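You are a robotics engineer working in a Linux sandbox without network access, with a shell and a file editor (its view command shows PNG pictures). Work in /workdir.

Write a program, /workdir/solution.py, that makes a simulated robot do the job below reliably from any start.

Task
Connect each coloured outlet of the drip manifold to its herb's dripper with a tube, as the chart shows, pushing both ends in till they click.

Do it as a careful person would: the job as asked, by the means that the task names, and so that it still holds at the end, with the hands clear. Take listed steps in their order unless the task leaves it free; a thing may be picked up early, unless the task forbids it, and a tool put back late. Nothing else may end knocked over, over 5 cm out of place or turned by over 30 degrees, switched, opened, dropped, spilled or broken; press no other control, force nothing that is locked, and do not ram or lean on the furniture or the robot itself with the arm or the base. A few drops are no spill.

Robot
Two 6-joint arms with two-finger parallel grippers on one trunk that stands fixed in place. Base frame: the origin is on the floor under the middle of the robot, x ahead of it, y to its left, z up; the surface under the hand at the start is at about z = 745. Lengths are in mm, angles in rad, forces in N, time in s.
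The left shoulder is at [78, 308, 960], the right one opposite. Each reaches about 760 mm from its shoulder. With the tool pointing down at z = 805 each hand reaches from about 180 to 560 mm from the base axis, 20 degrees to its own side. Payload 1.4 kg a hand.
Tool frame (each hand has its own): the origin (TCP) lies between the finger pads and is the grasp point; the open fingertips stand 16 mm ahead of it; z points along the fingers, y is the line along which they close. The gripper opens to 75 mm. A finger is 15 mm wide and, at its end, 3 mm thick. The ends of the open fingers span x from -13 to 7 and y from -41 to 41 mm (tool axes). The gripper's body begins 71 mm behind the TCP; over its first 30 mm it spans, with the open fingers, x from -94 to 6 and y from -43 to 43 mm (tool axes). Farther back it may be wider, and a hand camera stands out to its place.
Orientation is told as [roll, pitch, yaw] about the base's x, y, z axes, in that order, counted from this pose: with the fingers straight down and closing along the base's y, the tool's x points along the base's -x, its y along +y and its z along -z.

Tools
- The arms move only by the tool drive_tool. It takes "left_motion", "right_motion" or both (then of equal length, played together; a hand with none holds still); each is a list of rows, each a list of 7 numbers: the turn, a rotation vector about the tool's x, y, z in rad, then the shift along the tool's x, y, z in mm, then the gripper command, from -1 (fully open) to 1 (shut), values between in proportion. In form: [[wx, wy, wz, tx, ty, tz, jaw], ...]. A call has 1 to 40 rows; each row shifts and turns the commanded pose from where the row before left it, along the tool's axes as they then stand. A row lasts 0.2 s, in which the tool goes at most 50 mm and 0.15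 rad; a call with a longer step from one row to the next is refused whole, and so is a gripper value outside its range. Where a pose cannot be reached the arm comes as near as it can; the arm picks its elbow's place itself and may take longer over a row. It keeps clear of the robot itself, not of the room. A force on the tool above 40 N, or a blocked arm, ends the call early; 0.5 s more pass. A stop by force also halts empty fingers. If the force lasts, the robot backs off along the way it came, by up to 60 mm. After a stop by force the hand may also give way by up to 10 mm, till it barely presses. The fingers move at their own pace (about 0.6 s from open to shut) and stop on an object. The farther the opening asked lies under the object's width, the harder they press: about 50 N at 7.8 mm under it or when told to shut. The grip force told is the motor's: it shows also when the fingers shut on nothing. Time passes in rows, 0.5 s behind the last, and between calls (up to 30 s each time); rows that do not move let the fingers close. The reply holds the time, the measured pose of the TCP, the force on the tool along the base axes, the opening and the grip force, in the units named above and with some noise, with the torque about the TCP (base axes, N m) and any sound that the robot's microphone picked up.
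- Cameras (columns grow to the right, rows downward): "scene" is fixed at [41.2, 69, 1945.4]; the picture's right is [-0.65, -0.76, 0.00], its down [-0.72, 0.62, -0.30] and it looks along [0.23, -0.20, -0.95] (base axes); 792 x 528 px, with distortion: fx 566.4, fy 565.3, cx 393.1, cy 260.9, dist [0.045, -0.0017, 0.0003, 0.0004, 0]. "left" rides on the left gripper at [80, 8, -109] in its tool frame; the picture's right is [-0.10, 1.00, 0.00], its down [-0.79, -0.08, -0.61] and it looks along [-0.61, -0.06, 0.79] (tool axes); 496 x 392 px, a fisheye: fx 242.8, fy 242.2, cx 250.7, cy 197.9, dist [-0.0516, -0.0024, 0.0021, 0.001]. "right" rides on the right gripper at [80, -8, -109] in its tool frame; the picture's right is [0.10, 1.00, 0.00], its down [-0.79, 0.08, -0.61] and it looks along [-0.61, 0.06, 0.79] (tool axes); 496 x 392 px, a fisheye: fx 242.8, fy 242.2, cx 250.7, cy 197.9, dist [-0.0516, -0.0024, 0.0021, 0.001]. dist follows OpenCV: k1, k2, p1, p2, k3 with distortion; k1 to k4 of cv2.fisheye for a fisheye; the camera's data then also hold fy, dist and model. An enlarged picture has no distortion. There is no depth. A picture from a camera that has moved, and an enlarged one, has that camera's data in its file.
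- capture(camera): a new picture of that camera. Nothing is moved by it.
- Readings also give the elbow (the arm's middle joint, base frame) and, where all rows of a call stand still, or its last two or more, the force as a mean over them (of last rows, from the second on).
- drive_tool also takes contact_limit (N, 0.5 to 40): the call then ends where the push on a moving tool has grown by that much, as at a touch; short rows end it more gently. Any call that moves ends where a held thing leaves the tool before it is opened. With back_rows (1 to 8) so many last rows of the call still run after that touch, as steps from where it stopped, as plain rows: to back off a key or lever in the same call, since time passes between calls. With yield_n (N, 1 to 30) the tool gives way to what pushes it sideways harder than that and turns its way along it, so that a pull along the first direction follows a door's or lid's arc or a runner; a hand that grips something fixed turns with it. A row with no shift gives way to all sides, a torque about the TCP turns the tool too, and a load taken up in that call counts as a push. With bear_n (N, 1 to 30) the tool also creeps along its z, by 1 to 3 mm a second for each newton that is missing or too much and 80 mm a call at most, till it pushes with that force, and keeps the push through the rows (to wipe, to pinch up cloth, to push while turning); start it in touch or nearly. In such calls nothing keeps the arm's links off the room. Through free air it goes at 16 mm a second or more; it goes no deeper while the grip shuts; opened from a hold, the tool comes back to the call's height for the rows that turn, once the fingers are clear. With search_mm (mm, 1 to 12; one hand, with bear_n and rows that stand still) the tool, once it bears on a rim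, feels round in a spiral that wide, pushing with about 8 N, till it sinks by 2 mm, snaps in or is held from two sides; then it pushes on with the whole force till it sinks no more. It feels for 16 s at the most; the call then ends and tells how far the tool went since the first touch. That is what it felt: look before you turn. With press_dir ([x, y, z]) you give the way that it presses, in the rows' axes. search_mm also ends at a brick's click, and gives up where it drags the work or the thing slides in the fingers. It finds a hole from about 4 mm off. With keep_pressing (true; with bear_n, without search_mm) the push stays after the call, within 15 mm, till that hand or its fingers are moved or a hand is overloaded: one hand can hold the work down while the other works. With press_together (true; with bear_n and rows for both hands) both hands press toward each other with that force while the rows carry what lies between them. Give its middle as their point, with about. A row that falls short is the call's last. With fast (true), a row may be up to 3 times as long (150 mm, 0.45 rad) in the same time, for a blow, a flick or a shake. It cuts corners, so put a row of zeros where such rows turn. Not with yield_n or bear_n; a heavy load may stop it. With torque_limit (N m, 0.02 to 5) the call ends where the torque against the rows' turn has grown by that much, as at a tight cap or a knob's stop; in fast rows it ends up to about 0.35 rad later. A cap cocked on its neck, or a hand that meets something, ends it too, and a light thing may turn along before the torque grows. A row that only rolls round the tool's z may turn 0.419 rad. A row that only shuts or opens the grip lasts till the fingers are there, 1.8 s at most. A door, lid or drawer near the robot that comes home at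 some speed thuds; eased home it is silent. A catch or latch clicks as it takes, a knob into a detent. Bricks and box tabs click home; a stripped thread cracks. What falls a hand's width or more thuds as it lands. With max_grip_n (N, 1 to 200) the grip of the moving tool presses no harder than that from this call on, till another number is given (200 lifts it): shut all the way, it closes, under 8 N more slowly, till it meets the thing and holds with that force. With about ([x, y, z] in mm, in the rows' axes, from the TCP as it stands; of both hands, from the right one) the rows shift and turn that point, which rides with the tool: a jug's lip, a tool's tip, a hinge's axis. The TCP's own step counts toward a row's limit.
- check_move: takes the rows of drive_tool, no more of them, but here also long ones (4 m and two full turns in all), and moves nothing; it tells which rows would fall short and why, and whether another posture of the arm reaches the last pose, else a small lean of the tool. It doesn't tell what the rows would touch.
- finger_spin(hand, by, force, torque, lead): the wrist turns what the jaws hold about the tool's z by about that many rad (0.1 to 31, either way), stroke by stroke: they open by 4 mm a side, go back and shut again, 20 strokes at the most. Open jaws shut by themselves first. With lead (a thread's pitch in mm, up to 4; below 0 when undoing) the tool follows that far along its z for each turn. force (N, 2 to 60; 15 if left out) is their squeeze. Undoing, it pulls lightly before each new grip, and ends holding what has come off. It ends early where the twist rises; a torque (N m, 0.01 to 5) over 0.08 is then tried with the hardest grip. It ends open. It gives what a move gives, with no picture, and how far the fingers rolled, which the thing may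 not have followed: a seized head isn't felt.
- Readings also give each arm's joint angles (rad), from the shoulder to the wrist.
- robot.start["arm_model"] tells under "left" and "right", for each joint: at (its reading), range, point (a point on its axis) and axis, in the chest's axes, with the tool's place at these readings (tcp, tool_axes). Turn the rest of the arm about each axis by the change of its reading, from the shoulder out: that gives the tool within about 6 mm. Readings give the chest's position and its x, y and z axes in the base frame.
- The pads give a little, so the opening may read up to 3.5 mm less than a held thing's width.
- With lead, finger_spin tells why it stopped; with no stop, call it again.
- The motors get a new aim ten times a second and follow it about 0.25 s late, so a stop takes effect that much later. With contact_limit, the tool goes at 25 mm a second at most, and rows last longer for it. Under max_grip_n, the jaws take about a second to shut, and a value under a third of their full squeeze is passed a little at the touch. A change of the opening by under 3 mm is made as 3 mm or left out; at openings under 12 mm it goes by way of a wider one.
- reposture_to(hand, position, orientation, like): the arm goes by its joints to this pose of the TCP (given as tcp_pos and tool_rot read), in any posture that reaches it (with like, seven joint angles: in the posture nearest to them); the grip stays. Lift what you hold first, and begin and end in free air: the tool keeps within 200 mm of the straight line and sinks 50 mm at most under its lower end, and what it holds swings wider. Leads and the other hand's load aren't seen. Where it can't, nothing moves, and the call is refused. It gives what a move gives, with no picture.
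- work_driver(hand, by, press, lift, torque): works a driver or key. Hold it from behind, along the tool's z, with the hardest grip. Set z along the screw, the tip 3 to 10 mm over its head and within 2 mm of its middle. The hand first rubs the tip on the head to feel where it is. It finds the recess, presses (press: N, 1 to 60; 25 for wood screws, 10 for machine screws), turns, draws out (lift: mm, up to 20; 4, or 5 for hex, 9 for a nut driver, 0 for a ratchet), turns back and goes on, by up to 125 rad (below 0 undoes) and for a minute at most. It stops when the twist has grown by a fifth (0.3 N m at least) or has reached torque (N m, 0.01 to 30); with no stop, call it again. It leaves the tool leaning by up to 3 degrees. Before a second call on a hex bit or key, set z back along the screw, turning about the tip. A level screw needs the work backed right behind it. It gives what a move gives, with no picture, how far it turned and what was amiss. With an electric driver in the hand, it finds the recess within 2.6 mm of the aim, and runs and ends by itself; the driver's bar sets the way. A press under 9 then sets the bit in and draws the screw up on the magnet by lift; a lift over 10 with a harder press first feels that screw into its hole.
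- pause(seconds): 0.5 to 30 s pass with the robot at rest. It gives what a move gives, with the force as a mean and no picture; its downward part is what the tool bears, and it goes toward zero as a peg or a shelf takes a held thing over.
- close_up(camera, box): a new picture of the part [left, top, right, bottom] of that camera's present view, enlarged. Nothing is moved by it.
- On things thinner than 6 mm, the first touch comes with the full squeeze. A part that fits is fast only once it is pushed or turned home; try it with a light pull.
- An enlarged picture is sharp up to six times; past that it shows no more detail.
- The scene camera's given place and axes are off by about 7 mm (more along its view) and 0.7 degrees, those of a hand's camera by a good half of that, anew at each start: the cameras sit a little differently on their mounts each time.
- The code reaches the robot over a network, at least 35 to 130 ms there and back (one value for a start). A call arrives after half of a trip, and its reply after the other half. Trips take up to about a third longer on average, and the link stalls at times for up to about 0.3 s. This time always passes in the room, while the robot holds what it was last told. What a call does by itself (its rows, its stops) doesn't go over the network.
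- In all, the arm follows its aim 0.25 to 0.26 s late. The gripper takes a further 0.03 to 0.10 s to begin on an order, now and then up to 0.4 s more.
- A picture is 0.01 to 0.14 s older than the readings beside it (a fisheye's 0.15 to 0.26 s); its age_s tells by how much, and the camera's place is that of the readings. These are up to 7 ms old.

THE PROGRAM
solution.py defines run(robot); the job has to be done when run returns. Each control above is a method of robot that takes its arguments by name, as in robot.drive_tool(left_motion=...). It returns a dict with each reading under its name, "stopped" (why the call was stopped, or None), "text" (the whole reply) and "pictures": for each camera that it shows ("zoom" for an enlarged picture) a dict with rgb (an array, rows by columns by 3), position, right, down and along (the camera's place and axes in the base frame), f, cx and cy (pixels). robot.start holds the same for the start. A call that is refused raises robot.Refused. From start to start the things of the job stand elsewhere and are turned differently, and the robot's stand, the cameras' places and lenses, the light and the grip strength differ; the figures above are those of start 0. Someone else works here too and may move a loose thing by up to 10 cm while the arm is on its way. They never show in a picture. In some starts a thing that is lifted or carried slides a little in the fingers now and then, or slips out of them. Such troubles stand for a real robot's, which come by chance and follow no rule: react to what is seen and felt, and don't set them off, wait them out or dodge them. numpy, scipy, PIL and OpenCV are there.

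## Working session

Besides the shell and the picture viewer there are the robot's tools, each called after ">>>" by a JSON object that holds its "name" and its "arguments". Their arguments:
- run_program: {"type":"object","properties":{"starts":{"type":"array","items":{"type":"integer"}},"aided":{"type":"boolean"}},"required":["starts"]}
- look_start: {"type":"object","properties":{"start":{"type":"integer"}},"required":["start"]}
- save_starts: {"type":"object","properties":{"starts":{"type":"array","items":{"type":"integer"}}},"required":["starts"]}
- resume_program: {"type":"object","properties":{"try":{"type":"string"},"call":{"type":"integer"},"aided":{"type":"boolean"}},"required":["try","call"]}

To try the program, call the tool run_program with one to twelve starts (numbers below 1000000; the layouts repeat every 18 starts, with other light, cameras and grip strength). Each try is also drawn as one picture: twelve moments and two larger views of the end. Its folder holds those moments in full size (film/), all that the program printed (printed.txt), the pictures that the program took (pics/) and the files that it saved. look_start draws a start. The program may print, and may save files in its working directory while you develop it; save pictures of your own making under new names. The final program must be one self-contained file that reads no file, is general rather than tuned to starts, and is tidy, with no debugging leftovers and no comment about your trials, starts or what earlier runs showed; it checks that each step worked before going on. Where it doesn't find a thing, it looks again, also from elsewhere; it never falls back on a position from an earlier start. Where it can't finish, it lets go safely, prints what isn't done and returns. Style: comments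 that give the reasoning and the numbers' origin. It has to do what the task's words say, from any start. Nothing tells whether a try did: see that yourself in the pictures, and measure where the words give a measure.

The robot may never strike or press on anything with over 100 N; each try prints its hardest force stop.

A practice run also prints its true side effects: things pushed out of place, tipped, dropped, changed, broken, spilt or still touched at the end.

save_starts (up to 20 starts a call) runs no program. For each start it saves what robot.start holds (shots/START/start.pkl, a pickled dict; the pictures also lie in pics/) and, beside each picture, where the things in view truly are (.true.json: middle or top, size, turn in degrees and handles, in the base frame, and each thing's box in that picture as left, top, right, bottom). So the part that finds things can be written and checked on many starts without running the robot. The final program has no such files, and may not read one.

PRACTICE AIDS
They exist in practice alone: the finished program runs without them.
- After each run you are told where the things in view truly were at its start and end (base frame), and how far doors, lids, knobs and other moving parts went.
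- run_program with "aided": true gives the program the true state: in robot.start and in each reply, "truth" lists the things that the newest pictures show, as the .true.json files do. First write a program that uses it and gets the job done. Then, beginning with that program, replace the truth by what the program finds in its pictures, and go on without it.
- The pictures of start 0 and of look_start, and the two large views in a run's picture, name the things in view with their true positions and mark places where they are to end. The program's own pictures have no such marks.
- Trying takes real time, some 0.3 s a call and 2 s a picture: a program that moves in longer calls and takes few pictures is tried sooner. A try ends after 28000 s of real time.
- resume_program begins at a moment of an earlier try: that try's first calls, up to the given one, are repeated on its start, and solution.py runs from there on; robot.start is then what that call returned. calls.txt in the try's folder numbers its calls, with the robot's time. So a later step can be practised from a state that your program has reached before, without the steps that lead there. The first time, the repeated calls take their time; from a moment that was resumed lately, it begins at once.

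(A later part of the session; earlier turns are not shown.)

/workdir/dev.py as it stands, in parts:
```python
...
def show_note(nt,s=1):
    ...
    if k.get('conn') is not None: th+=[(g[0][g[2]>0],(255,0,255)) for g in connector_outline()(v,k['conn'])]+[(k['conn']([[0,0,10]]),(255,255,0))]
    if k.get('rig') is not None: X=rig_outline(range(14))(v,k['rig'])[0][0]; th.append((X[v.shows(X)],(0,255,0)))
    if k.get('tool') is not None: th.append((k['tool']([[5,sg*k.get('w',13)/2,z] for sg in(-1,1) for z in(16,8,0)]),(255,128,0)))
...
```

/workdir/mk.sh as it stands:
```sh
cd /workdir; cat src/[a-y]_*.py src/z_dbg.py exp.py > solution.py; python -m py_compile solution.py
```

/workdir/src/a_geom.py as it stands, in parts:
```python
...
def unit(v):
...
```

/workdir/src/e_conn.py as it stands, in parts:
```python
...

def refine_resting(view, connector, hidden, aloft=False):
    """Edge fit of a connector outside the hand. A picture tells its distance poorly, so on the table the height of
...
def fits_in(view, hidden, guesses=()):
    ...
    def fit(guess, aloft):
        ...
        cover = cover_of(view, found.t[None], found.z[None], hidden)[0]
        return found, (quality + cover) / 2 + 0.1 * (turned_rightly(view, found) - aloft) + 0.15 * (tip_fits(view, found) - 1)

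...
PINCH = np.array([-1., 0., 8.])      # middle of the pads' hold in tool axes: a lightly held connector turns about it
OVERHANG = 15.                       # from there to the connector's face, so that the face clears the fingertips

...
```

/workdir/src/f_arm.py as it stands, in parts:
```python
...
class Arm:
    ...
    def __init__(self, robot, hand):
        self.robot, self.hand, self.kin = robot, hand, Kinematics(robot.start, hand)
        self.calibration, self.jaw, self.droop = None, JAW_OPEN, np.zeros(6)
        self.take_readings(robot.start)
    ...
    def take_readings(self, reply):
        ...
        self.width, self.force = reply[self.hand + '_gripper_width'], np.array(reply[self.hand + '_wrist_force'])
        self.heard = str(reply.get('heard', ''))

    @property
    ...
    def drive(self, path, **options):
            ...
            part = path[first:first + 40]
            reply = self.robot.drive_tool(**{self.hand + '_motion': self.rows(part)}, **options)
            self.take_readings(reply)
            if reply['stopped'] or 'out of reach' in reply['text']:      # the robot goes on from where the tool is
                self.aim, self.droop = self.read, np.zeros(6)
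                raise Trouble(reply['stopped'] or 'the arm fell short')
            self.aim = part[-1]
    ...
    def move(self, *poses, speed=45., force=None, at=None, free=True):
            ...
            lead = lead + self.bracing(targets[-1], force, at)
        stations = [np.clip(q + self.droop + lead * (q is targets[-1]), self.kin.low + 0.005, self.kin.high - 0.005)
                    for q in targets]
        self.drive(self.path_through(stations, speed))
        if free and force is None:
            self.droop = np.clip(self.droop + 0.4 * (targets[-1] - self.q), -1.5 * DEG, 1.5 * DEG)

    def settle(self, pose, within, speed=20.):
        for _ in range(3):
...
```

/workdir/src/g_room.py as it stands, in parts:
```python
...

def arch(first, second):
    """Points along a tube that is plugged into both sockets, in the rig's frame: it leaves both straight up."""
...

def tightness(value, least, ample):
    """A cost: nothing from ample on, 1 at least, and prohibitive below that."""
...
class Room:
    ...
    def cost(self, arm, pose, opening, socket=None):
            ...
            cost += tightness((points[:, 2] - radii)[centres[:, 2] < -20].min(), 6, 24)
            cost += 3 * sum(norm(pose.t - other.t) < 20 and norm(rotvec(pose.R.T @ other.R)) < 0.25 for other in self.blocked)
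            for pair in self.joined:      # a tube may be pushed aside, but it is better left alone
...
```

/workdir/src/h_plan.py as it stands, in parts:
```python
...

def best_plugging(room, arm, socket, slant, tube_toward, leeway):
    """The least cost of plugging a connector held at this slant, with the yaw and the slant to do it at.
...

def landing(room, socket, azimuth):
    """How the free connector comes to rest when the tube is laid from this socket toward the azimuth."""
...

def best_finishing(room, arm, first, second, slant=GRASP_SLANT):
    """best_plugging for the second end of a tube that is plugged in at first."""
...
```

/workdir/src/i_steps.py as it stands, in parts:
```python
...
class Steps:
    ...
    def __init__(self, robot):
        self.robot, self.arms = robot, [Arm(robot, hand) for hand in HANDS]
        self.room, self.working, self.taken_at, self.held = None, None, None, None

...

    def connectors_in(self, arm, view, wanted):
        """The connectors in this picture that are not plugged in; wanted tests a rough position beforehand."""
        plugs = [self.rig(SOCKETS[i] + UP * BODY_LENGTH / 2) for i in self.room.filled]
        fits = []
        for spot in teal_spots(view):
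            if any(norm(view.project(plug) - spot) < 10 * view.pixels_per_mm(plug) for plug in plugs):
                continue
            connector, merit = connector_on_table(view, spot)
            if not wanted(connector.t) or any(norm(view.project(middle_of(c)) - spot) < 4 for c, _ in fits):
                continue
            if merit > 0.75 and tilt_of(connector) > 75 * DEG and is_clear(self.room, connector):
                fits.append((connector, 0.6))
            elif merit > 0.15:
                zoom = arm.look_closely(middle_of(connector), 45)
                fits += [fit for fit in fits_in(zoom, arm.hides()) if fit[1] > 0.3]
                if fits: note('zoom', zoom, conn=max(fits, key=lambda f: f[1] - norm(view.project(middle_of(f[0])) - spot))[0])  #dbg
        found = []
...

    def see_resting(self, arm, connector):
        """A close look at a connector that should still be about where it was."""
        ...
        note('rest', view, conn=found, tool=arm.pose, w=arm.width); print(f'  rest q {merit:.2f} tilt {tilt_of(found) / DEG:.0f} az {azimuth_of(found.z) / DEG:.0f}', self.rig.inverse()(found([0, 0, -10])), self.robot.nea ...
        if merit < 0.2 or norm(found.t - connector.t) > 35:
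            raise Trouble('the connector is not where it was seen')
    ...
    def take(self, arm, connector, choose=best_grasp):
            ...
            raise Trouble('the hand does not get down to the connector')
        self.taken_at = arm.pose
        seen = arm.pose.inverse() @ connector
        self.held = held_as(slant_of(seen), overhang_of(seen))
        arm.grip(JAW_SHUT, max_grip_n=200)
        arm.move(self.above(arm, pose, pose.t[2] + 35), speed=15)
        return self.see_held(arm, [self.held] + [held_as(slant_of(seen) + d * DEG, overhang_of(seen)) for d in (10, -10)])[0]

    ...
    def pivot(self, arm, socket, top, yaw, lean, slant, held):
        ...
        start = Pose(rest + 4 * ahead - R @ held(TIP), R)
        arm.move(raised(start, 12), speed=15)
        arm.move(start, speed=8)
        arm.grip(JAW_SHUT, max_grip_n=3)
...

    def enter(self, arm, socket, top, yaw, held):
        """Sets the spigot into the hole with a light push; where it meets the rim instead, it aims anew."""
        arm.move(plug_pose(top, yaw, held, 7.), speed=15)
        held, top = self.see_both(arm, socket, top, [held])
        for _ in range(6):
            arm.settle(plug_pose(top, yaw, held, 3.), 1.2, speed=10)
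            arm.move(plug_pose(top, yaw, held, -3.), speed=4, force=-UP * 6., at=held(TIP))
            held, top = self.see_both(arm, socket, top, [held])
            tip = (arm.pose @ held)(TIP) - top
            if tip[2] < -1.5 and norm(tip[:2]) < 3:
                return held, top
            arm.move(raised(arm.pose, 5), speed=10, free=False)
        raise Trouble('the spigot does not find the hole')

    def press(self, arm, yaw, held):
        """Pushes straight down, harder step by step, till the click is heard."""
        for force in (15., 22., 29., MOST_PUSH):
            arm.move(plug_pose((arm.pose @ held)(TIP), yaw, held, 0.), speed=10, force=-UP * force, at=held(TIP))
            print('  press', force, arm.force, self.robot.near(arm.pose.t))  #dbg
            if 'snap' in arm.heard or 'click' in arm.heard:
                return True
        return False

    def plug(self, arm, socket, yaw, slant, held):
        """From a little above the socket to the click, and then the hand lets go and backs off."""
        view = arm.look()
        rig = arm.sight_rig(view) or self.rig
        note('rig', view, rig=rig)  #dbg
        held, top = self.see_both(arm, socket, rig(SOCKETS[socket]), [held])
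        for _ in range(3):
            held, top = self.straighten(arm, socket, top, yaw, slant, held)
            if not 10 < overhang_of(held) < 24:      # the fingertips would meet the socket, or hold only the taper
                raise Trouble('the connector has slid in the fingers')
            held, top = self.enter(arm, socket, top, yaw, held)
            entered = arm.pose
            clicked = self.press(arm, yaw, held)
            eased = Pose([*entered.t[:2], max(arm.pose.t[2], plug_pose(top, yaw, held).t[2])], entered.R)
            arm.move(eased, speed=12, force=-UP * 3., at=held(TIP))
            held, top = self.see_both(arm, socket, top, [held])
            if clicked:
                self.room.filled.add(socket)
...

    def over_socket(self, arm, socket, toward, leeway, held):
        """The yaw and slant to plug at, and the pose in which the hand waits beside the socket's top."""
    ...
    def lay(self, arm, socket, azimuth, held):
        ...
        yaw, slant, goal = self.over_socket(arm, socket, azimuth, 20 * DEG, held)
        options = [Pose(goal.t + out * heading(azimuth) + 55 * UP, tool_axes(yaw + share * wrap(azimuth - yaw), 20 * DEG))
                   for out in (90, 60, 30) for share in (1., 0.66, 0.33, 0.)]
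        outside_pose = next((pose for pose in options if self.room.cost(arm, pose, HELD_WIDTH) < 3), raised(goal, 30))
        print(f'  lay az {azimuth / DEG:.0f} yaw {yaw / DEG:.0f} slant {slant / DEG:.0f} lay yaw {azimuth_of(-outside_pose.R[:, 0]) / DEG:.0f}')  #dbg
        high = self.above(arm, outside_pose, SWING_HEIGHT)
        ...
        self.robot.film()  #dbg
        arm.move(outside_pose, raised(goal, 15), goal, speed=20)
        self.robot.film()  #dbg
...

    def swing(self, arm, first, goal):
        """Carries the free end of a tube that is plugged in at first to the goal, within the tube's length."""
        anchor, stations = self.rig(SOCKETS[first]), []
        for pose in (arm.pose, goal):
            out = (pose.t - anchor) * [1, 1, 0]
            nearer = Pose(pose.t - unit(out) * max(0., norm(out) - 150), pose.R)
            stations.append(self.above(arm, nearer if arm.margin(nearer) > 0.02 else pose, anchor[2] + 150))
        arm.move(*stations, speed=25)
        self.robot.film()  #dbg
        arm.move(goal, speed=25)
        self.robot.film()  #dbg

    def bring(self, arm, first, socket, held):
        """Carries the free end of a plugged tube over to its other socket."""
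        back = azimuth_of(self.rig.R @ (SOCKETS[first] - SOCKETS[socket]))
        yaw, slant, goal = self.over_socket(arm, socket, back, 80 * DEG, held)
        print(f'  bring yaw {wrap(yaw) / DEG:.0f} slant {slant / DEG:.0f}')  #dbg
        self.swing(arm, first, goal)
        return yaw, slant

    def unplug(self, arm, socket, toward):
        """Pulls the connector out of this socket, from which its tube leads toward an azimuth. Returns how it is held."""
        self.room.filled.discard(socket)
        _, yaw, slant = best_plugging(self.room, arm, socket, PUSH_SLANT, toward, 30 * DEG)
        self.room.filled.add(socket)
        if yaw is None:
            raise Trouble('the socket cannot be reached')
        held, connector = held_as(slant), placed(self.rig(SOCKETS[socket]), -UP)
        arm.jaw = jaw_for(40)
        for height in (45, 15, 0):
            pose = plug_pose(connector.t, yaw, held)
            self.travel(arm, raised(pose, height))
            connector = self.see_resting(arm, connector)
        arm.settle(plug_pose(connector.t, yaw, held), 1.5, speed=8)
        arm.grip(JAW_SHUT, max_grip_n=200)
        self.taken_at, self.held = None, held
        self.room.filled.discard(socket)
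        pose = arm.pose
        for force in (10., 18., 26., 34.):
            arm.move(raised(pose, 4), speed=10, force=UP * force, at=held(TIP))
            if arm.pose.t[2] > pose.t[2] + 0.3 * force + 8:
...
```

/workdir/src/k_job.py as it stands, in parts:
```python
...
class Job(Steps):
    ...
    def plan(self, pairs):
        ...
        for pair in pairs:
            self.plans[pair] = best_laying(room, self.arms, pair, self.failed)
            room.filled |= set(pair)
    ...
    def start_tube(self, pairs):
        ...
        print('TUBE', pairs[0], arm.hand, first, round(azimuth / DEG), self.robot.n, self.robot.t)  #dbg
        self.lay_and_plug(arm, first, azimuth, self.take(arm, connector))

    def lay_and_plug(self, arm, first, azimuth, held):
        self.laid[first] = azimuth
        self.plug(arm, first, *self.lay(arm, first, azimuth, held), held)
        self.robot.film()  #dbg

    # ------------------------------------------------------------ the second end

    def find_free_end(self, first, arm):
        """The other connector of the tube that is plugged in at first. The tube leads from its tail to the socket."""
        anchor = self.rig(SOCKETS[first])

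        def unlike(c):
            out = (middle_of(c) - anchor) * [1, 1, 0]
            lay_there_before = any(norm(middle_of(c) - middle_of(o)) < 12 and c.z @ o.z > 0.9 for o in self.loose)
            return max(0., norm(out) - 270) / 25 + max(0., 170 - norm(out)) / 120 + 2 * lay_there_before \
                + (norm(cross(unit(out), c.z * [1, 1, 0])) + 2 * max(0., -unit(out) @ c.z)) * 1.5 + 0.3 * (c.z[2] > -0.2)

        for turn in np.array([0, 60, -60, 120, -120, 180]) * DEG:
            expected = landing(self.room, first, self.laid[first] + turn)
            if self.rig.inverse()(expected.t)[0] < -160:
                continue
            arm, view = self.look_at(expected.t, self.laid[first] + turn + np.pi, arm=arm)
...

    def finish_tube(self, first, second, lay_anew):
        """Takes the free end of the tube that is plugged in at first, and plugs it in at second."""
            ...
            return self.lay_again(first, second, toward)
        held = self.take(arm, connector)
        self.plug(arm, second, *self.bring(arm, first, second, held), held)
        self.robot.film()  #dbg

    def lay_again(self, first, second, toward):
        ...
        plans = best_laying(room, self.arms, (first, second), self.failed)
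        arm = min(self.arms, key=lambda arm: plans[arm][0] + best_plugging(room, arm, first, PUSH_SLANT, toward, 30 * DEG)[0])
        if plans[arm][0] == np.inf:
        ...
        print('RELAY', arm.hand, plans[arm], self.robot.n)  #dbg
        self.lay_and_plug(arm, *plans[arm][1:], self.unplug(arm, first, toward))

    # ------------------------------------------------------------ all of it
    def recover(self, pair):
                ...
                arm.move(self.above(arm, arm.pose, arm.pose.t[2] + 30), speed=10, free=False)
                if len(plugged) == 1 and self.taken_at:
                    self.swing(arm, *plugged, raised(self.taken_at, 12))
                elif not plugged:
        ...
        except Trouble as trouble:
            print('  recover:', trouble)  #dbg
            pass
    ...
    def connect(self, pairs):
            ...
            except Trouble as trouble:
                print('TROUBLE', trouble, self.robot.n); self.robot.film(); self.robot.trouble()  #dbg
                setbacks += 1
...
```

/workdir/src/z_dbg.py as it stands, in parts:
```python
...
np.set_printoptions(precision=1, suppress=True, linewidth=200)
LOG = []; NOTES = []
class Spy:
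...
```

View /workdir/v/a.png

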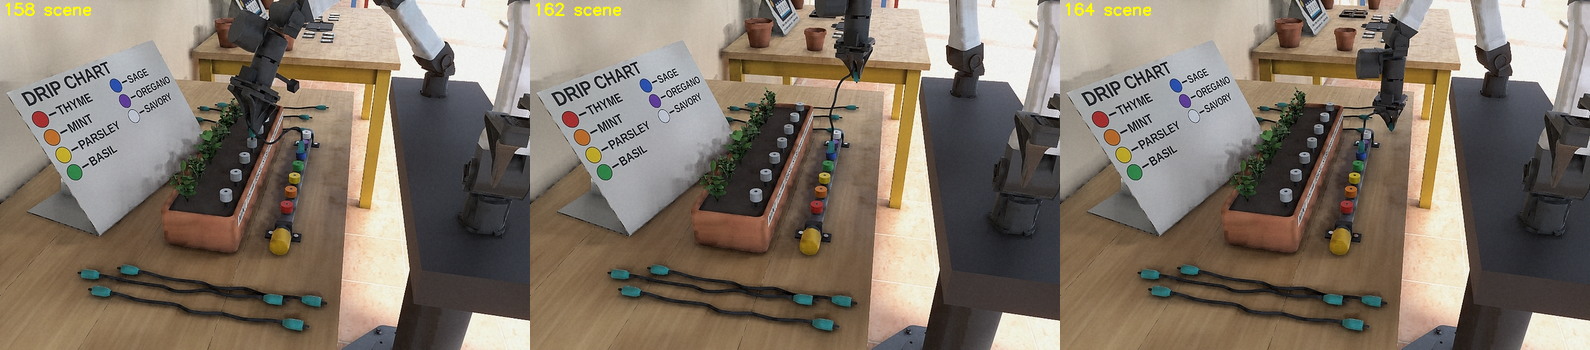

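```bash
cd /workdir; cp -r src old/src_027; python - <<'E'
p='src/e_conn.py'; s=open(p).read()
s=s.replace("return found, (quality + cover) / 2 + 0.1 * (turned_rightly(view, found) - aloft) + 0.15 * (tip_fits(view, found) - 1)",
"""likely = 0.05 * (tilt_of(found) > 80 * DEG) - 0.1 * aloft
        return found, (quality + cover) / 2 + likely + 0.1 * turned_rightly(view, found) + 0.15 * (tip_fits(view, found) - 1)""")
s=s.replace("OVERHANG = 15.  ","OVERHANG = 16.5 ")
open(p,'w').write(s)

p='src/g_room.py'; s=open(p).read()
old=s[s.index("def arch(first"):s.index("def tightness")]
new='''def arch_distance(points, pair, pinch):
    """Distance of points in the rig's frame to the arch of a tube that is plugged into both sockets of the pair.

    It is negative under the arch and beyond it as seen from the pinch: a part of the hand there may hook the tube.
    """
    a, b = SOCKETS[list(pair)] + UP * BODY_LENGTH
    span, along = norm((b - a)[:2]), unit((b - a) * [1, 1, 0])
    across = cross(UP, along) * np.copysign(1, cross(along, pinch - a)[2])
    s = np.linspace(0, 1, 20)
    blend, rise = s * s * (3 - 2 * s), 215 - 0.55 * norm(b - a)      # it leaves both straight up and is a tube long
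    x = (points - a) @ along
    height = np.interp(x, span * blend, a[2] + (b[2] - a[2]) * blend + 3 * s * (1 - s) * rise)
    return outside((points - a) @ across, between(x, 0, span), points[:, 2] - height)


def chord_distance(points, pairs):
    """Level distance of points in the rig's frame to the nearest line between the sockets of one of the pairs."""
    lines = [np.linspace(*SOCKETS[list(pair), :2], 12) for pair in pairs] or [np.full((1, 2), 1e4)]
    return np.linalg.norm(np.atleast_2d(points)[:, None, :2] - np.vstack(lines), axis=2).min(1)


'''
s=s.replace(old,new)
old=s[s.index("            cost += 3 * sum(norm(pose.t - other.t) < 20"):]
new='''            for other in self.blocked:
                cost += 3 * (norm(pose.t - other.t) < 25) * np.exp(-(norm(rotvec(pose.R.T @ other.R)) / 0.4) ** 2)
            for pair in self.joined:      # the fingers may push an arch aside, but the camera's stalk would hook it
                depth = np.maximum(15 + radii - arch_distance(points, pair, points[0]), 0)
                cost += min((depth / np.where(centres[:, 0] > 10, 25, 45)).max() ** 2, 3.)
        return cost
'''
s=s.replace(old,new)
open(p,'w').write(s)

p='src/h_plan.py'; s=open(p).read()
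old=s[s.index("def best_plugging"):s.index("def landing(")]
new='''def tube_needed(room, first, socket, yaw):
    """How much tube it takes from the plug at first to a hand that begins to pivot at the socket.

    The tube leaves the fingers about 70 mm from the socket on the palm's side, and bends with a radius of about 18 mm.
    """
    back = room.calibration.rig().R @ (SOCKETS[first] - SOCKETS[socket])
    ahead, aside = back @ heading(yaw) - 70, abs(back @ heading(yaw + np.pi / 2)) - 18
    return 30 + np.hypot(np.hypot(ahead, aside), back[2]) + 18 * (np.arctan2(aside, ahead) % (2 * np.pi) % (1.6 * np.pi))


def best_plugging(room, arm, socket, slant, yaws):
    """The least cost of plugging a connector held at this slant, with the yaw and the slant to do it at.

    yaws lists the yaws to choose from, each behind its own cost.
    """
    best = (np.inf, None, None)
    options = [(cost + (change / (14 * DEG)) ** 2, yaw, PUSH_SLANT + change)
               for cost, yaw in yaws for change in np.array([0, 12, -12]) * DEG]
    for cost, yaw, pushed_at in sorted(options):
        if cost >= best[0]:
            break
        cost += push_cost(room, arm, socket, yaw, pushed_at)
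        if cost < best[0]:      # pivoting often ends some degrees short
            cost += 0.3 * min(push_cost(room, arm, socket, yaw, pushed_at + 10 * DEG), 3.)
        if cost < best[0]:
            cost += best_lean(room, arm, socket, yaw, slant)[0]
        if cost < best[0]:
            best = cost, yaw, pushed_at
    return best


def starting_yaws(azimuth):
    """The tube leaves the hand on the palm's side, so the yaw should lie near the azimuth in which it is laid."""
    return [((turn / (35 * DEG)) ** 2, azimuth + turn) for turn in np.arange(-50, 51, 10) * DEG]


def finishing_yaws(room, first, socket):
    """With the palm turned from the first socket, the tube has to go round the hand; from 265 mm on it is taut."""
    back = azimuth_of(room.calibration.rig().R @ (SOCKETS[first] - SOCKETS[socket]))
    return [(0.3 * (turn / (80 * DEG)) ** 2 + 2 * tightness(-tube_needed(room, first, socket, back + turn), -262, -205),
             back + turn) for turn in np.arange(-150, 151, 10) * DEG]


'''
s=s.replace(old,new)
old=s[s.index("def best_finishing"):]
new='''def best_finishing(room, arm, first, second):
    """best_plugging for the second end of a tube that is plugged in at first."""
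    return best_plugging(room, arm, second, GRASP_SLANT, finishing_yaws(room, first, second))


def laying_cost(room, first, azimuth, others):
    """The tube should not come to lie on an arch, nor its free end beside one of the other connectors."""
    line = SOCKETS[first] + np.outer(np.arange(30, 250, 20), room.calibration.rig().R.T @ heading(azimuth))
    apart = min((norm(middle_of(c) - middle_of(landing(room, first, azimuth))) for c in others), default=np.inf)
    return 5 * tightness(chord_distance(line, room.joined).min(), 0, 45) + 0.5 * tightness(apart, 0, 50)


def best_laying(room, arms, pair, failed=(), others=()):
    """For each arm that may start the tube: the least cost, the socket to fill first and where to lay the tube.

    failed lists the sockets and azimuths that have been tried in vain.
    """
    best = {arm: (np.inf, None, None) for arm in arms}
    for first, second in (pair, pair[::-1]):
        finish = {arm: best_finishing(room, arm, first, second)[0] for arm in arms}
        azimuths = np.arange(-180, 180, 5) * DEG
        retake = np.full(len(azimuths), 9.)
        for i, azimuth in enumerate(azimuths):
            free_end = landing(room, first, azimuth)
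            if lands_freely(room, free_end):
                for arm in [arm for arm in arms if finish[arm] < np.inf]:
                    cost = best_grasp(room, arm, free_end, coarse=True)[0] + finish[arm]
                    retake[i] = min(retake[i], cost + laying_cost(room, first, azimuth, others))
        # The tube comes down some degrees off where it is aimed, so the neighbouring azimuths count too.
        likely = sum(share * np.roll(retake, k - 2) for k, share in enumerate((0.06, 0.24, 0.4, 0.24, 0.06)))
        for socket, azimuth in failed:
            likely += (socket == first) * (0.7 + 1.5 * (np.abs(wrap(azimuths - azimuth)) < 12 * DEG))
        for i, arm in itertools.product(sorted(np.flatnonzero(retake < 9), key=likely.__getitem__), arms):
            if likely[i] < best[arm][0]:
                cost = likely[i] + best_plugging(room, arm, first, GRASP_SLANT, starting_yaws(azimuths[i]))[0]
                if cost < best[arm][0]:
                    best[arm] = cost, first, azimuths[i]
    return best
'''
s=s.replace(old,new)
open(p,'w').write(s)
E
cat t13.py
```

```text
exec(open('/workdir/dev.py').read())
class R: pass
RIG=[(284,-194),(284,-154),(338,-2),(328,-200),(328,-196),(268,-190),(379,48),(280,-248),(328,2),(282,-128),(326,0),(242,-104),(330,4),(329,98),(230,-172),(334,-10),(282,-142),(274,-154)]
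M=[1,0,4,2,3,6,5]
for s in map(int,sys.argv[1:]):
    r=R(); r.start=start(s); arms=[Arm(r,h) for h in HANDS]; cal=Calibration(Pose([*RIG[s],745])); room=Room(cal); t=time.time()
    for a in arms: a.calibration=cal
    print(s,RIG[s])
    for o in (4,3,2,0,6,1,5):
        b=best_laying(room,arms,(o,7+M[o]))
        print('   ',o,M[o],' | '.join(f'{a.hand[0]} {c:.1f} {"" if f is None else ("O" if f<7 else "D")} {0 if z is None else z/DEG:.0f}' for a,(c,f,z) in b.items()))
        room.filled|={o,7+M[o]}; room.joined.append((o,7+M[o]))
    for c,y in truth(s).items():
        if c[0]<450: k=placed(np.array(c)+[-10,0,0],-EX); print('   pick',c[:2],[round(best_grasp(room,a,k)[0],1) for a in arms],end='')
    print(round(time.time()-t))
```

```bash
cd /workdir; sed -i 's/18 \* (np.arctan2(aside, ahead) % (2 \* np.pi) % (1.6 \* np.pi))/18 * np.arctan2(max(aside, 0), ahead)/' src/h_plan.py
cat > t13.py <<'E'
exec(open('/workdir/dev.py').read())
from multiprocessing import Pool
class R: pass
RIG=[(284,-194),(284,-154),(338,-2),(328,-200),(328,-196),(268,-190),(379,48),(280,-248),(328,2),(282,-128),(326,0),(242,-104),(330,4),(329,98),(230,-172),(334,-10),(282,-142),(274,-154)]
M=[1,0,4,2,3,6,5]
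def one(s):
    r=R(); r.start=start(s); arms=[Arm(r,h) for h in HANDS]; cal=Calibration(Pose([*RIG[s],745])); room=Room(cal); t=time.time()
    for a in arms: a.calibration=cal
    out=f'{s} {RIG[s]}'
    for o in (4,3,2,0,6,1,5):
        pair=(o,7+M[o]); b=best_laying(room,arms,pair)
        a=min(b,key=lambda a:b[a][0]); c,f,z=b[a]; other=max(v[0] for v in b.values())
        if f is None: out+=f'\n   {o}: none'
        else:
            c1,y1,_=best_plugging(room,a,f,GRASP_SLANT,starting_yaws(z)); sec=sum(pair)-f; e=landing(room,f,z)
            a2=min(arms,key=lambda a:best_grasp(room,a,e)[0]+best_finishing(room,a,f,sec)[0]); c2,y2,_=best_finishing(room,a2,f,sec)
            out+=f'\n   {o}: {c:.1f} ({other:.1f}) {a.hand[0]} {"O" if f<7 else "D"} az {z/DEG:.0f} yaw {wrap(y1)/DEG:.0f} [{c1:.1f}] -> {a2.hand[0]} g{best_grasp(room,a2,e)[0]:.1f} yaw {wrap(y2)/DEG:.0f} [{c2:.1f}] need {tube_needed(room,f,sec,y2):.0f}'
        room.filled|=set(pair); room.joined.append(pair)
    return out+f'  t={time.time()-t:.0f}'
with Pool(2) as P:
    for o in P.map(one,list(map(int,sys.argv[1:]))): print(o)
E
python t13.py 2 6 13 7 14 11 3 17
```

```text
2 (338, -2)
   4: 0.4 (1.2) l O az -100 yaw -100 [0.0] -> r g0.0 yaw 118 [0.4] need 201
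   3: 2.1 (3.0) r O az 105 yaw 95 [0.7] -> l g0.0 yaw -115 [0.0] need 124
   2: 3.0 (4.4) l D az -115 yaw -105 [1.4] -> r g0.1 yaw -41 [0.9] need 139
   0: 0.6 (0.7) r O az 90 yaw 80 [0.2] -> l g0.1 yaw -121 [0.2] need 166
   6: 0.5 (0.7) l O az -95 yaw -85 [0.2] -> r g0.0 yaw 121 [0.2] need 166
   1: 0.7 (4.8) l D az 100 yaw 90 [0.2] -> l g0.1 yaw 56 [0.3] need 125
   5: 0.7 (4.4) r D az -100 yaw -90 [0.2] -> r g0.1 yaw -56 [0.4] need 125  t=9
6 (379, 48)
   4: 1.4 (1.5) r O az 105 yaw 105 [0.0] -> l g0.0 yaw -112 [0.1] need 131
   3: 2.0 (2.1) l D az -140 yaw -120 [0.4] -> l g0.1 yaw 35 [0.1] need 108
   2: 3.2 (4.9) l D az -110 yaw -100 [1.5] -> r g0.1 yaw 29 [0.8] need 223
   0: 0.8 (2.8) l O az 100 yaw 80 [0.4] -> l g0.1 yaw -111 [0.3] need 180
   6: 0.4 (0.5) l O az -90 yaw -80 [0.1] -> r g0.0 yaw 111 [0.3] need 180
   1: 0.5 (5.0) l D az 105 yaw 95 [0.1] -> l g0.1 yaw 56 [0.3] need 125
   5: 0.6 (4.3) r D az -95 yaw -85 [0.2] -> r g0.0 yaw -56 [0.4] need 125  t=8
13 (329, 98)
   4: 1.5 (1.8) r O az 105 yaw 105 [0.0] -> l g0.0 yaw -122 [0.0] need 118
   3: 2.2 (3.4) r O az 105 yaw 95 [0.7] -> l g0.0 yaw -115 [0.0] need 124
   2: 2.4 (2.6) l D az -110 yaw -110 [0.1] -> l g0.8 yaw -121 [0.6] need 208
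   0: 1.3 (inf) l D az 70 yaw 50 [0.5] -> l g0.6 yaw -31 [0.1] need 100
   6: 0.2 (0.5) l D az -115 yaw -115 [0.0] -> r g0.0 yaw 61 [0.1] need 139
   1: 0.7 (6.3) l D az 100 yaw 100 [0.0] -> l g0.2 yaw 56 [0.3] need 125
   5: 2.0 (3.0) r D az -85 yaw -85 [1.4] -> r g0.1 yaw -56 [0.6] need 125  t=9
7 (280, -248)
   4: 1.7 (inf) r O az -100 yaw -90 [0.1] -> r g0.9 yaw -82 [0.2] need 173
   3: 3.6 (7.1) r O az 105 yaw 95 [0.7] -> l g0.2 yaw -65 [1.3] need 194
   2: 3.4 (5.7) r D az -110 yaw -100 [0.2] -> r g0.5 yaw -41 [1.9] need 139
   0: 0.2 (2.4) r D az 110 yaw 110 [0.0] -> l g0.0 yaw -81 [0.2] need 166
   6: 0.4 (inf) r D az -115 yaw -115 [0.1] -> r g0.3 yaw 51 [0.1] need 125
   1: 1.7 (3.1) r D az 135 yaw 135 [0.0] -> r g1.0 yaw -4 [0.5] need 166
   5: 1.2 (inf) r D az -125 yaw -125 [0.0] -> r g0.2 yaw 14 [0.9] need 181  t=9
14 (230, -172)
   4: 5.0 (6.7) l O az -90 yaw -90 [0.0] -> r g1.0 yaw -72 [0.3] need 187
   3: 5.0 (10.4) r D az 110 yaw 110 [0.0] -> l g1.1 yaw 25 [1.3] need 106
   2: 4.8 (inf) r D az -110 yaw -90 [1.1] -> r g0.2 yaw 29 [2.5] need 223
   0: 1.9 (2.3) r D az 110 yaw 110 [0.0] -> l g0.0 yaw -41 [1.8] need 112
   6: 3.0 (inf) r D az -115 yaw -105 [1.0] -> r g0.3 yaw 21 [1.7] need 90
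   1: 3.4 (6.0) r D az 120 yaw 120 [0.0] -> r g1.9 yaw -4 [1.2] need 166
   5: 3.1 (15.6) r D az -125 yaw -115 [0.1] -> r g0.3 yaw 34 [2.7] need 211  t=10
11 (242, -104)
   4: 1.0 (2.6) l O az -90 yaw -90 [0.2] -> r g0.3 yaw 128 [0.3] need 187
   3: 6.6 (8.7) r D az 110 yaw 110 [0.0] -> l g1.1 yaw -95 [3.8] need 257
   2: 4.7 (5.3) l D az -115 yaw -105 [1.5] -> r g0.1 yaw 29 [2.5] need 223
   0: 0.8 (1.4) r D az 110 yaw 110 [0.0] -> l g0.0 yaw -1 [0.8] need 90
   6: 1.9 (5.6) r D az -95 yaw -95 [1.2] -> r g0.3 yaw 91 [0.5] need 180
   1: 2.2 (3.8) r D az 95 yaw 95 [0.0] -> l g0.0 yaw -24 [2.2] need 196
   5: 2.2 (7.3) r D az -110 yaw -100 [0.1] -> r g0.3 yaw -66 [1.8] need 132  t=11
3 (328, -200)
   4: 1.0 (4.2) r O az -95 yaw -85 [0.1] -> r g0.6 yaw -82 [0.2] need 173
   3: 2.5 (5.2) r D az 140 yaw 120 [0.3] -> r g0.6 yaw 45 [0.2] need 106
   2: 2.3 (4.2) r D az -115 yaw -95 [0.5] -> r g0.2 yaw 29 [0.9] need 223
   0: 0.1 (0.5) r D az 110 yaw 110 [0.0] -> l g0.0 yaw -61 [0.1] need 139
   6: 0.8 (inf) r D az -120 yaw -110 [0.7] -> r g0.1 yaw 11 [0.0] need 93
   1: 0.7 (2.1) r D az 120 yaw 120 [0.0] -> l g0.0 yaw 46 [0.7] need 127
   5: 0.6 (inf) r D az -125 yaw -115 [0.1] -> r g0.1 yaw 24 [0.3] need 196  t=8
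17 (274, -154)
   4: 1.0 (1.4) l O az -95 yaw -95 [0.0] -> r g0.5 yaw -72 [0.3] need 187
   3: 2.7 (5.1) r O az 105 yaw 95 [0.7] -> l g0.4 yaw -115 [0.0] need 124
   2: 3.6 (4.8) r D az -110 yaw -90 [1.1] -> r g0.1 yaw 29 [1.6] need 223
   0: 0.3 (0.8) r O az 75 yaw 75 [0.1] -> l g0.0 yaw -141 [0.1] need 139
   6: 1.4 (inf) r D az -105 yaw -105 [1.0] -> r g0.2 yaw 71 [0.2] need 152
   1: 2.7 (4.3) r D az 100 yaw 100 [0.0] -> r g1.3 yaw 56 [1.3] need 125
   5: 1.1 (7.5) r D az -110 yaw -110 [0.0] -> r g0.3 yaw -66 [0.8] need 132  t=10
```

```bash
cd /workdir; python - <<'E'
def sub(s,a,b,n=1):
    assert s.count(a)>=1,(a,s.count(a))
    return s.replace(a,b)
def cut(s,a,b,new):
    i=s.index(a); j=s.index(b,i) if b else len(s)
    return s[:i]+new+s[j:]

p='src/h_plan.py'; s=open(p).read()
s=cut(s,'def laying_cost','def best_laying','''def laying_cost(room, first, azimuth, others):
    """The hand comes in along the tube's line. That has to lead away from the arches, or the hand drags one along.

    Nor should the free end come down beside one of the other connectors.
    """
    line = SOCKETS[first] + np.outer(np.arange(0, 250, 30), room.calibration.rig().R.T @ heading(azimuth))
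    clear = chord_distance(line, room.joined)
    apart = min((norm(middle_of(c) - middle_of(landing(room, first, azimuth))) for c in others), default=np.inf)
    return (max(min(clear[0], 75) + 15 - clear[1:].min(), 0) / 15) ** 2 + 0.5 * tightness(apart, 0, 50)


''')
open(p,'w').write(s)

p='src/f_arm.py'; s=open(p).read()
s=sub(s,"self.calibration, self.jaw, self.droop = None, JAW_OPEN, np.zeros(6)","self.calibration, self.jaw, self.droop, self.clicks = None, JAW_OPEN, np.zeros(6), 0")
s=sub(s,"        self.heard = str(reply.get('heard', ''))\n","        self.clicks += any(sound in str(reply.get('heard', '')) for sound in ('snap', 'click'))\n")
s=sub(s,"""            reply = self.robot.drive_tool(**{self.hand + '_motion': self.rows(part)}, **options)
""","""            try:
                reply = self.robot.drive_tool(**{self.hand + '_motion': self.rows(part)}, **options)
            except self.robot.Refused as refusal:
                raise Trouble(f'a move was refused: {refusal}')
""")
s=sub(s,'''    def settle(self''','''    def stir(self, pose, forces, at):
        """Stays in this pose, in touch with something, while the point at pushes with one force after the other."""
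        q = self.joints_for(pose)
        self.drive(self.path_through([self.within_limits(q + self.bracing(q, force, at)) for force in forces], 8.))

    def within_limits(self, q):
        return np.clip(q + self.droop, self.kin.low + 0.005, self.kin.high - 0.005)

    def settle(self''')
s=cut(s,"        stations = [np.clip(q + self.droop","        if free and force is None","""        self.drive(self.path_through([self.within_limits(q) for q in targets[:-1] + [targets[-1] + lead]], speed))
""")
open(p,'w').write(s)

p='src/i_steps.py'; s=open(p).read()
s=cut(s,"    def connectors_in","    def see_resting",'''    def connectors_in(self, arm, view, wanted):
        """The connectors in this picture that are not plugged in; wanted tests a rough position beforehand."""
        plugs, fits = [placed(self.rig(SOCKETS[i]), -UP) for i in self.room.filled], []
        for spot in teal_spots(view):
            at_spot = lambda c: norm(view.project(middle_of(c)) - spot) < 7 * view.pixels_per_mm(c.t)
            if any(map(at_spot, plugs + distinct(view, fits))):
                continue
            connector, merit = connector_on_table(view, spot)
            if wanted(connector.t) and merit > 0.15:
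                zoom = arm.look_closely(middle_of(connector), 45)
                new = [(c, merit) for c, merit in fits_in(zoom, arm.hides()) if merit > 0.45 and zoom.shows(c([TIP, TAIL])).all()]
                fits += [(lowered(view, c) if is_clear(self.room, c) else c, merit) for c, merit in new]
                note('zoom', zoom, conns=distinct(zoom, new))  #dbg
        return distinct(view, fits, plugs)

''')
s=sub(s,"if merit < 0.2 or","if merit < 0.3 or")
s=sub(s,"""        arm.move(self.above(arm, pose, pose.t[2] + 35), speed=15)
""","""        if arm.width > HELD_WIDTH + 2:
            self.room.blocked.append(pose)
            arm.grip(jaw_for(grasp[3]))
            raise Trouble('the fingers hold more than the connector')
        arm.move(self.above(arm, pose, pose.t[2] + 35), speed=15)
""")
s=sub(s,"self.taken_at = arm.pose\n","self.taken_from = connector, grasp[0]\n")
s=sub(s,"self.room, self.working, self.taken_at, self.held","self.room, self.working, self.taken_from, self.held")
s=sub(s,"self.taken_at, self.held = None, held","self.taken_from, self.held = None, held")
s=sub(s,"""        arm.move(raised(start, 12), speed=15)
""","""        arm.settle(raised(start, 12), 2., speed=15)
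""")
s=cut(s,"    def enter(self","    def over_socket",'''    def enter(self, arm, socket, top, yaw, held):
        """Sets the spigot into the hole with a light push; where it meets the rim instead, it aims anew."""
        arm.move(plug_pose(top, yaw, held, 7.), speed=15)
        held, top = self.see_both(arm, socket, top, [held])
        for _ in range(6):
            arm.settle(plug_pose(top, yaw, held, 3.), 1.2, speed=10)
            arm.move(plug_pose(top, yaw, held, -3.), speed=4, force=-UP * 6., at=held(TIP))
            for stirred in (False, True):
                held, top = self.see_both(arm, socket, top, [held])
                tip = (arm.pose @ held)(TIP) - top
                if tip[2] < -2 and norm(tip[:2]) < 3.5:
                    return held, top
                if stirred or norm(tip) > 5:
                    break
                # Friction holds the tip on the hole's edge unless the push leans toward the hole.
                leans = azimuth_of(-tip) + np.array([0, 60, 120, 180, 240, 300, 0]) * DEG
                arm.stir(plug_pose(top, yaw, held, -2.), [2.5 * heading(a) - 4 * UP for a in leans] + [-7 * UP], held(TIP))
                print('  stirred')  #dbg
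            arm.move(raised(arm.pose, 5), speed=10, free=False)
        raise Trouble('the spigot does not find the hole')

    def press(self, arm, yaw, held, clicks):
        """Pushes straight down, harder step by step, till one more click has been heard."""
        for force in (15., 22., 29., MOST_PUSH):
            if arm.clicks == clicks:
                arm.move(plug_pose((arm.pose @ held)(TIP), yaw, held, 0.), speed=10, force=-UP * force, at=held(TIP))
                print('  press', force, arm.force, self.robot.near(arm.pose.t))  #dbg
        return arm.clicks > clicks

    def plug(self, arm, socket, yaw, slant):
        """From a little above the socket to the click, and then the hand lets go and backs off."""
        view = arm.look()
        rig = arm.sight_rig(view) or self.rig
        note('rig', view, rig=rig)  #dbg
        held, top = self.see_both(arm, socket, rig(SOCKETS[socket]), [self.held])
        for _ in range(3):
            held, top = self.straighten(arm, socket, top, yaw, slant, held)
            if not 10 < overhang_of(held) < 24:      # the fingertips would meet the socket, or hold only the taper
                raise Trouble('the connector has slid in the fingers')
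            clicks = arm.clicks
            held, top = self.enter(arm, socket, top, yaw, held)
            entered = arm.pose
            clicked = self.press(arm, yaw, held, clicks)
            eased = Pose([*entered.t[:2], max(arm.pose.t[2], plug_pose(top, yaw, held).t[2])], entered.R)
            arm.move(eased, speed=12, force=-UP * 3., at=held(TIP))
            if clicked:
                self.see_both(arm, socket, top, [held]); say(f'  plugged {socket} n={self.robot.n}')  #dbg
                self.room.filled.add(socket)
                return self.let_go(arm)
            arm.move(raised(arm.pose, 16), speed=8, free=False)
            held, top = self.see_both(arm, socket, top, [held])
        raise Trouble('the connector does not click')

''')
s=cut(s,"    def over_socket","        options = [Pose(goal.t + out",'''    def over_socket(self, arm, socket, yaws):
        """The yaw and slant to plug at, and the pose in which the hand waits beside the socket's top."""
        _, yaw, slant = best_plugging(self.room, arm, socket, slant_of(self.held), yaws)
        if yaw is None:
            raise Trouble('the socket cannot be reached')
        R = tool_axes(yaw, best_lean(self.room, arm, socket, yaw, slant_of(self.held))[1])
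        return yaw, slant, Pose(self.rig(SOCKETS[socket]) + 18 * heading(yaw) + 14 * UP - R @ self.held(TIP), R)

    def lay(self, arm, socket, azimuth):
        """Carries a loose tube to the socket and lets its hanging end down toward the azimuth."""
        yaw, slant, goal = self.over_socket(arm, socket, starting_yaws(azimuth))
''')
s=sub(s,"""        self.robot.film()  #dbg
        arm.move(outside_pose""","""        arm.move(outside_pose""")
s=cut(s,"    def swing(self","    def unplug",'''    def swing(self, arm, first, goal):
        """Carries the free end of a tube that is plugged in at first to the goal, over the arches.

        The higher the hand goes, the nearer it has to stay to the plug, or the tube would pull on that.
        """
        anchor = self.rig(SOCKETS[first] + UP * BODY_LENGTH)

        def aloft(pose, within, height):
            out = (pose.t - anchor) * [1, 1, 0]
            nearer = Pose(pose.t - unit(out) * max(0., norm(out) - within), pose.R)
            return self.above(arm, nearer if arm.margin(nearer) > 0.02 else pose, anchor[2] + height)

        way = self.rig.inverse()(np.linspace(arm.pose.t, goal.t, 12))
        within, height = (115, 170) if chord_distance(way, self.room.joined).min() < 30 else (150, 120)
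        arm.move(aloft(arm.pose, within, height), aloft(goal, within, height), aloft(goal, 185, 85), goal, speed=25)

    def bring(self, arm, first, socket):
        """Carries the free end of a plugged tube over to its other socket.

        An arch may have sagged over that socket, so the hand comes in from the far side and sweeps it back.
        """
        yaw, slant, goal = self.over_socket(arm, socket, finishing_yaws(self.room, first, socket))
        allowed = min(tube_needed(self.room, first, socket, yaw) - 250, 0) / -1.
        def cost(pose):
            clear = chord_distance(self.rig.inverse()(pose.t), self.room.joined)[0]
            return self.room.cost(arm, pose, HELD_WIDTH) + max(110 - clear, 0) / 25 + norm(pose.t - goal.t) / 150
        sides = [Pose(goal.t + min(45, allowed) * heading(a) + 10 * UP, goal.R) for a in np.arange(0, 360, 45) * DEG]
        side = min([goal] + sides, key=cost)
        say(f'  bring yaw {wrap(yaw) / DEG:.0f} slant {slant / DEG:.0f} need {tube_needed(self.room, first, socket, yaw):.0f}', side.t - goal.t)  #dbg
        self.swing(arm, first, side)
        arm.move(goal, speed=15)
        self.robot.film()  #dbg
        return yaw, slant

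    def put_back(self, arm, first):
        """Lays the free end of a plugged tube down where it was taken, tilted as it was, so that it stays there."""
        connector, roll = self.taken_from
        slants = [slant_of(self.held) + more * DEG for more in range(0, 90, 10)]
        poses = [raised(grasp_pose(connector, roll, 0., slant, HELD_WIDTH), 5 + 0.2 * (slant - slants[0]) / DEG) for slant in slants]
        self.swing(arm, first, next((pose for pose in poses if self.room.cost(arm, pose, 26.) < 4), raised(poses[-1], 20)))

''')
s=sub(s,"allowed = min(tube_needed(self.room, first, socket, yaw) - 250, 0) / -1.\n","spare = max(255 - tube_needed(self.room, first, socket, yaw), 0)\n\n")
s=sub(s,"norm(pose.t - goal.t) / 150\n","norm(pose.t - goal.t) / 150\n\n")
s=sub(s,"min(45, allowed)","min(45, spare)")
s=sub(s,"best_plugging(self.room, arm, socket, PUSH_SLANT, toward, 30 * DEG)","best_plugging(self.room, arm, socket, PUSH_SLANT, starting_yaws(toward))")
s=sub(s,"print(f'  lay az","say(f'  lay az")
open(p,'w').write(s)

p='src/e_conn.py'; s=open(p).read()
s=sub(s,'''def refine_resting''','''def lowered(view, connector):
    """From afar, its size tells a connector's distance to some percent only; near the table, that tells it better."""
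    excess, ray = connector.t[2] - TABLE - resting_height(connector.z), connector.t - view.position
    return Pose(connector.t - ray * excess / ray[2], connector.R) if excess < 12 else connector


def refine_resting''')
open(p,'w').write(s)

p='src/k_job.py'; s=open(p).read()
s=sub(s,"best_laying(room, self.arms, pair, self.failed)","best_laying(room, self.arms, pair, self.failed, self.loose)")
s=sub(s,'''        self.lay_and_plug(arm, first, azimuth, self.take(arm, connector))

    def lay_and_plug(self, arm, first, azimuth, held):
        self.laid[first] = azimuth
        self.plug(arm, first, *self.lay(arm, first, azimuth, held), held)
        self.robot.film()  #dbg
''','''        self.take(arm, connector)
        self.lay_and_plug(arm, first, azimuth)

    def lay_and_plug(self, arm, first, azimuth):
        self.laid[first] = azimuth
        self.plug_somehow(arm, first, lambda: self.lay(arm, first, azimuth))

    def plug_somehow(self, arm, socket, approach):
        """Approaches and plugs. While the connector still sits well in the hand, a failure is met with another yaw."""
        for tries_left in (2, 1, 0):
            yaw, slant = approach()
            try:
                return self.plug(arm, socket, yaw, slant)
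            except Trouble as trouble:
                say('  AGAIN', trouble, self.robot.n); self.robot.film()  #dbg
                if not tries_left or arm.jaw != JAW_SHUT or socket in self.room.filled:
                    raise
            self.room.blocked.append(plug_pose(self.rig(SOCKETS[socket]), yaw, held_as(slant)))
            arm.grip(JAW_SHUT, max_grip_n=200)
            arm.move(self.above(arm, arm.pose, arm.pose.t[2] + 40), speed=10, free=False)
            if not 11 < overhang_of(self.see_held(arm, [self.held])[0]) < 23:
                raise Trouble('the connector has slid in the fingers')
''')
s=sub(s,'''        held = self.take(arm, connector)
        self.plug(arm, second, *self.bring(arm, first, second, held), held)
''','''        self.take(arm, connector)
        self.plug_somehow(arm, second, lambda: self.bring(arm, first, second))
''')
s=sub(s,"best_plugging(room, arm, first, PUSH_SLANT, toward, 30 * DEG)","best_plugging(room, arm, first, PUSH_SLANT, starting_yaws(toward))")
s=sub(s,"        self.lay_and_plug(arm, *plans[arm][1:], self.unplug(arm, first, toward))","        self.unplug(arm, first, toward)\n        self.lay_and_plug(arm, *plans[arm][1:])")
s=sub(s,"""self.taken_at:
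                    self.swing(arm, *plugged, raised(self.taken_at, 12))""","""self.taken_from:
                    self.put_back(arm, *plugged)""")
s=cut(s,"        for turn in np.array([0, 60, -60","    def finish_tube",'''        seen = []
        for turn, reach in ((0, 1), (0, 0.5), (60, 0.9), (-60, 0.9), (120, 0.9), (-120, 0.9), (180, 0.9)):
            azimuth = self.laid[first] + turn * DEG
            target = anchor + reach * SPAN[first >= COUNT] * heading(azimuth)
            try:
                arm, view = self.look_at(np.array([*target[:2], TABLE]), azimuth + np.pi, arm=arm)
            except Trouble:
                continue
            seen += self.connectors_in(arm, view, lambda point: norm((point - anchor)[:2]) < 350)
            print('  candidates', [(round(float(unlike(c)), 1), *self.rig.inverse()(c.t).round().astype(int).tolist()) for c in seen])  #dbg
            if min(map(unlike, seen), default=1) < 1:
                return min(seen, key=unlike)
        return min(filter(is_new, seen), key=unlike, default=None)

''')
s=cut(s,"        def unlike(c):","        seen = []",'''        def is_new(c):
            """Within the tube's length of the plug, and none of the loose tubes' connectors."""
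            return norm(c([0, 0, -60]) - anchor) < 240 and np.abs(self.rig.inverse()(c.t)[1]) < 250 + 200 * (c.z[2] < -0.2) \\
                and not lay_there_before(c)

        def lay_there_before(c):
            return any(norm(middle_of(c) - middle_of(other)) < 14 and c.z @ other.z > 0.8 for other in self.loose)

        def unlike(c):
            out = (middle_of(c) - anchor) * [1, 1, 0]
            askew = norm(cross(unit(out), c.z * [1, 1, 0])) + 2 * max(0., -unit(out) @ c.z)
            return max(0., norm(out) - 270) / 25 + max(0., 170 - norm(out)) / 120 + 1.5 * askew + 0.3 * (c.z[2] > -0.2) \\
                + 2 * lay_there_before(c)

''')
for t in ("'TUBE'","'MOVE'","' E2'","'RELAY'","'TROUBLE'","'  recover:'"): s=sub(s,"print("+t,"say("+t)
open(p,'w').write(s)

p='src/z_dbg.py'; s=open(p).read()
s=sub(s,"LOG = []; NOTES = []","""LOG = []; NOTES = []; TEXT = []
import builtins
def print(*a): TEXT.append(' '.join(map(str, a)))
def say(*a): print(*a); builtins.print(*a)""")
s=sub(s,"def save_log():\n","def save_log():\n    open('dbg.txt', 'w').write('\\n'.join(TEXT))\n")
s=sub(s,"raise SystemError('enough')","raise Enough()")
s=sub(s,"class Spy:","class Enough(Exception): pass\nclass Spy:")
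s=sub(s,"{a: ((b.t, b.R) if isinstance(b, Pose) else b) for a, b in k.items()}","{a: ((b.t, b.R) if isinstance(b, Pose) else [(c.t, c.R) for c in b] if a == 'conns' else b) for a, b in k.items()}")
open(p,'w').write(s)
p='dev.py'; s=open(p).read()
s=sub(s,"    if k.get('rig') is not None","    for c in k.get('conns',[]): th+=[(g[0][g[2]>0],(255,0,255)) for g in connector_outline()(v,Pose(*c))]\n    if k.get('rig') is not None")
open(p,'w').write(s)
E
cat > exp.py <<'E'
MAX_TROUBLES=3
M=[1,0,4,2,3,6,5]
def run(robot):
    robot=Spy(robot)
    try:
        J=Job(robot); J.survey()
        J.connect_all([(o,7+d) for o,d in enumerate(M)])
        J.park(J.working); robot.film()
    except Enough: pass
    finally: save_log()
E
sh mk.sh && python t13.py 6 2 | cut -c1-90; grep -n "held" src/k_job.py | head
```

```text
6 (379, 48)
   4: 1.4 (1.5) r O az 105 yaw 105 [0.0] -> l g0.0 yaw -112 [0.1] need 131
   3: 2.1 (3.3) r O az 105 yaw 95 [0.7] -> l g0.0 yaw -115 [0.0] need 124
   2: 3.2 (4.9) l D az -110 yaw -100 [1.5] -> r g0.1 yaw 29 [0.8] need 223
   0: 0.8 (2.8) l O az 100 yaw 80 [0.4] -> l g0.1 yaw -111 [0.3] need 180
   6: 0.4 (0.5) l O az -90 yaw -80 [0.1] -> r g0.0 yaw 111 [0.3] need 180
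   1: 0.5 (inf) l D az 105 yaw 95 [0.1] -> l g0.1 yaw 56 [0.3] need 125
   5: 0.6 (inf) r D az -95 yaw -85 [0.2] -> r g0.0 yaw -56 [0.4] need 125  t=7
2 (338, -2)
   4: 0.4 (1.2) l O az -100 yaw -100 [0.0] -> r g0.0 yaw 118 [0.4] need 201
   3: 2.1 (3.9) r O az 105 yaw 95 [0.7] -> l g0.0 yaw -115 [0.0] need 124
   2: 3.0 (4.4) l D az -115 yaw -105 [1.4] -> r g0.1 yaw -41 [0.9] need 139
   0: 0.6 (0.7) r O az 90 yaw 80 [0.2] -> l g0.1 yaw -121 [0.2] need 166
   6: 0.5 (0.7) l O az -95 yaw -85 [0.2] -> r g0.0 yaw 121 [0.2] need 166
   1: 0.7 (inf) l D az 100 yaw 90 [0.2] -> l g0.1 yaw 56 [0.3] need 125
   5: 0.7 (inf) r D az -100 yaw -90 [0.2] -> r g0.1 yaw -56 [0.4] need 125  t=8
125:            self.room.blocked.append(plug_pose(self.rig(SOCKETS[socket]), yaw, held_as(slant)))
128:            if not 11 < overhang_of(self.see_held(arm, [self.held])[0]) < 23:
```

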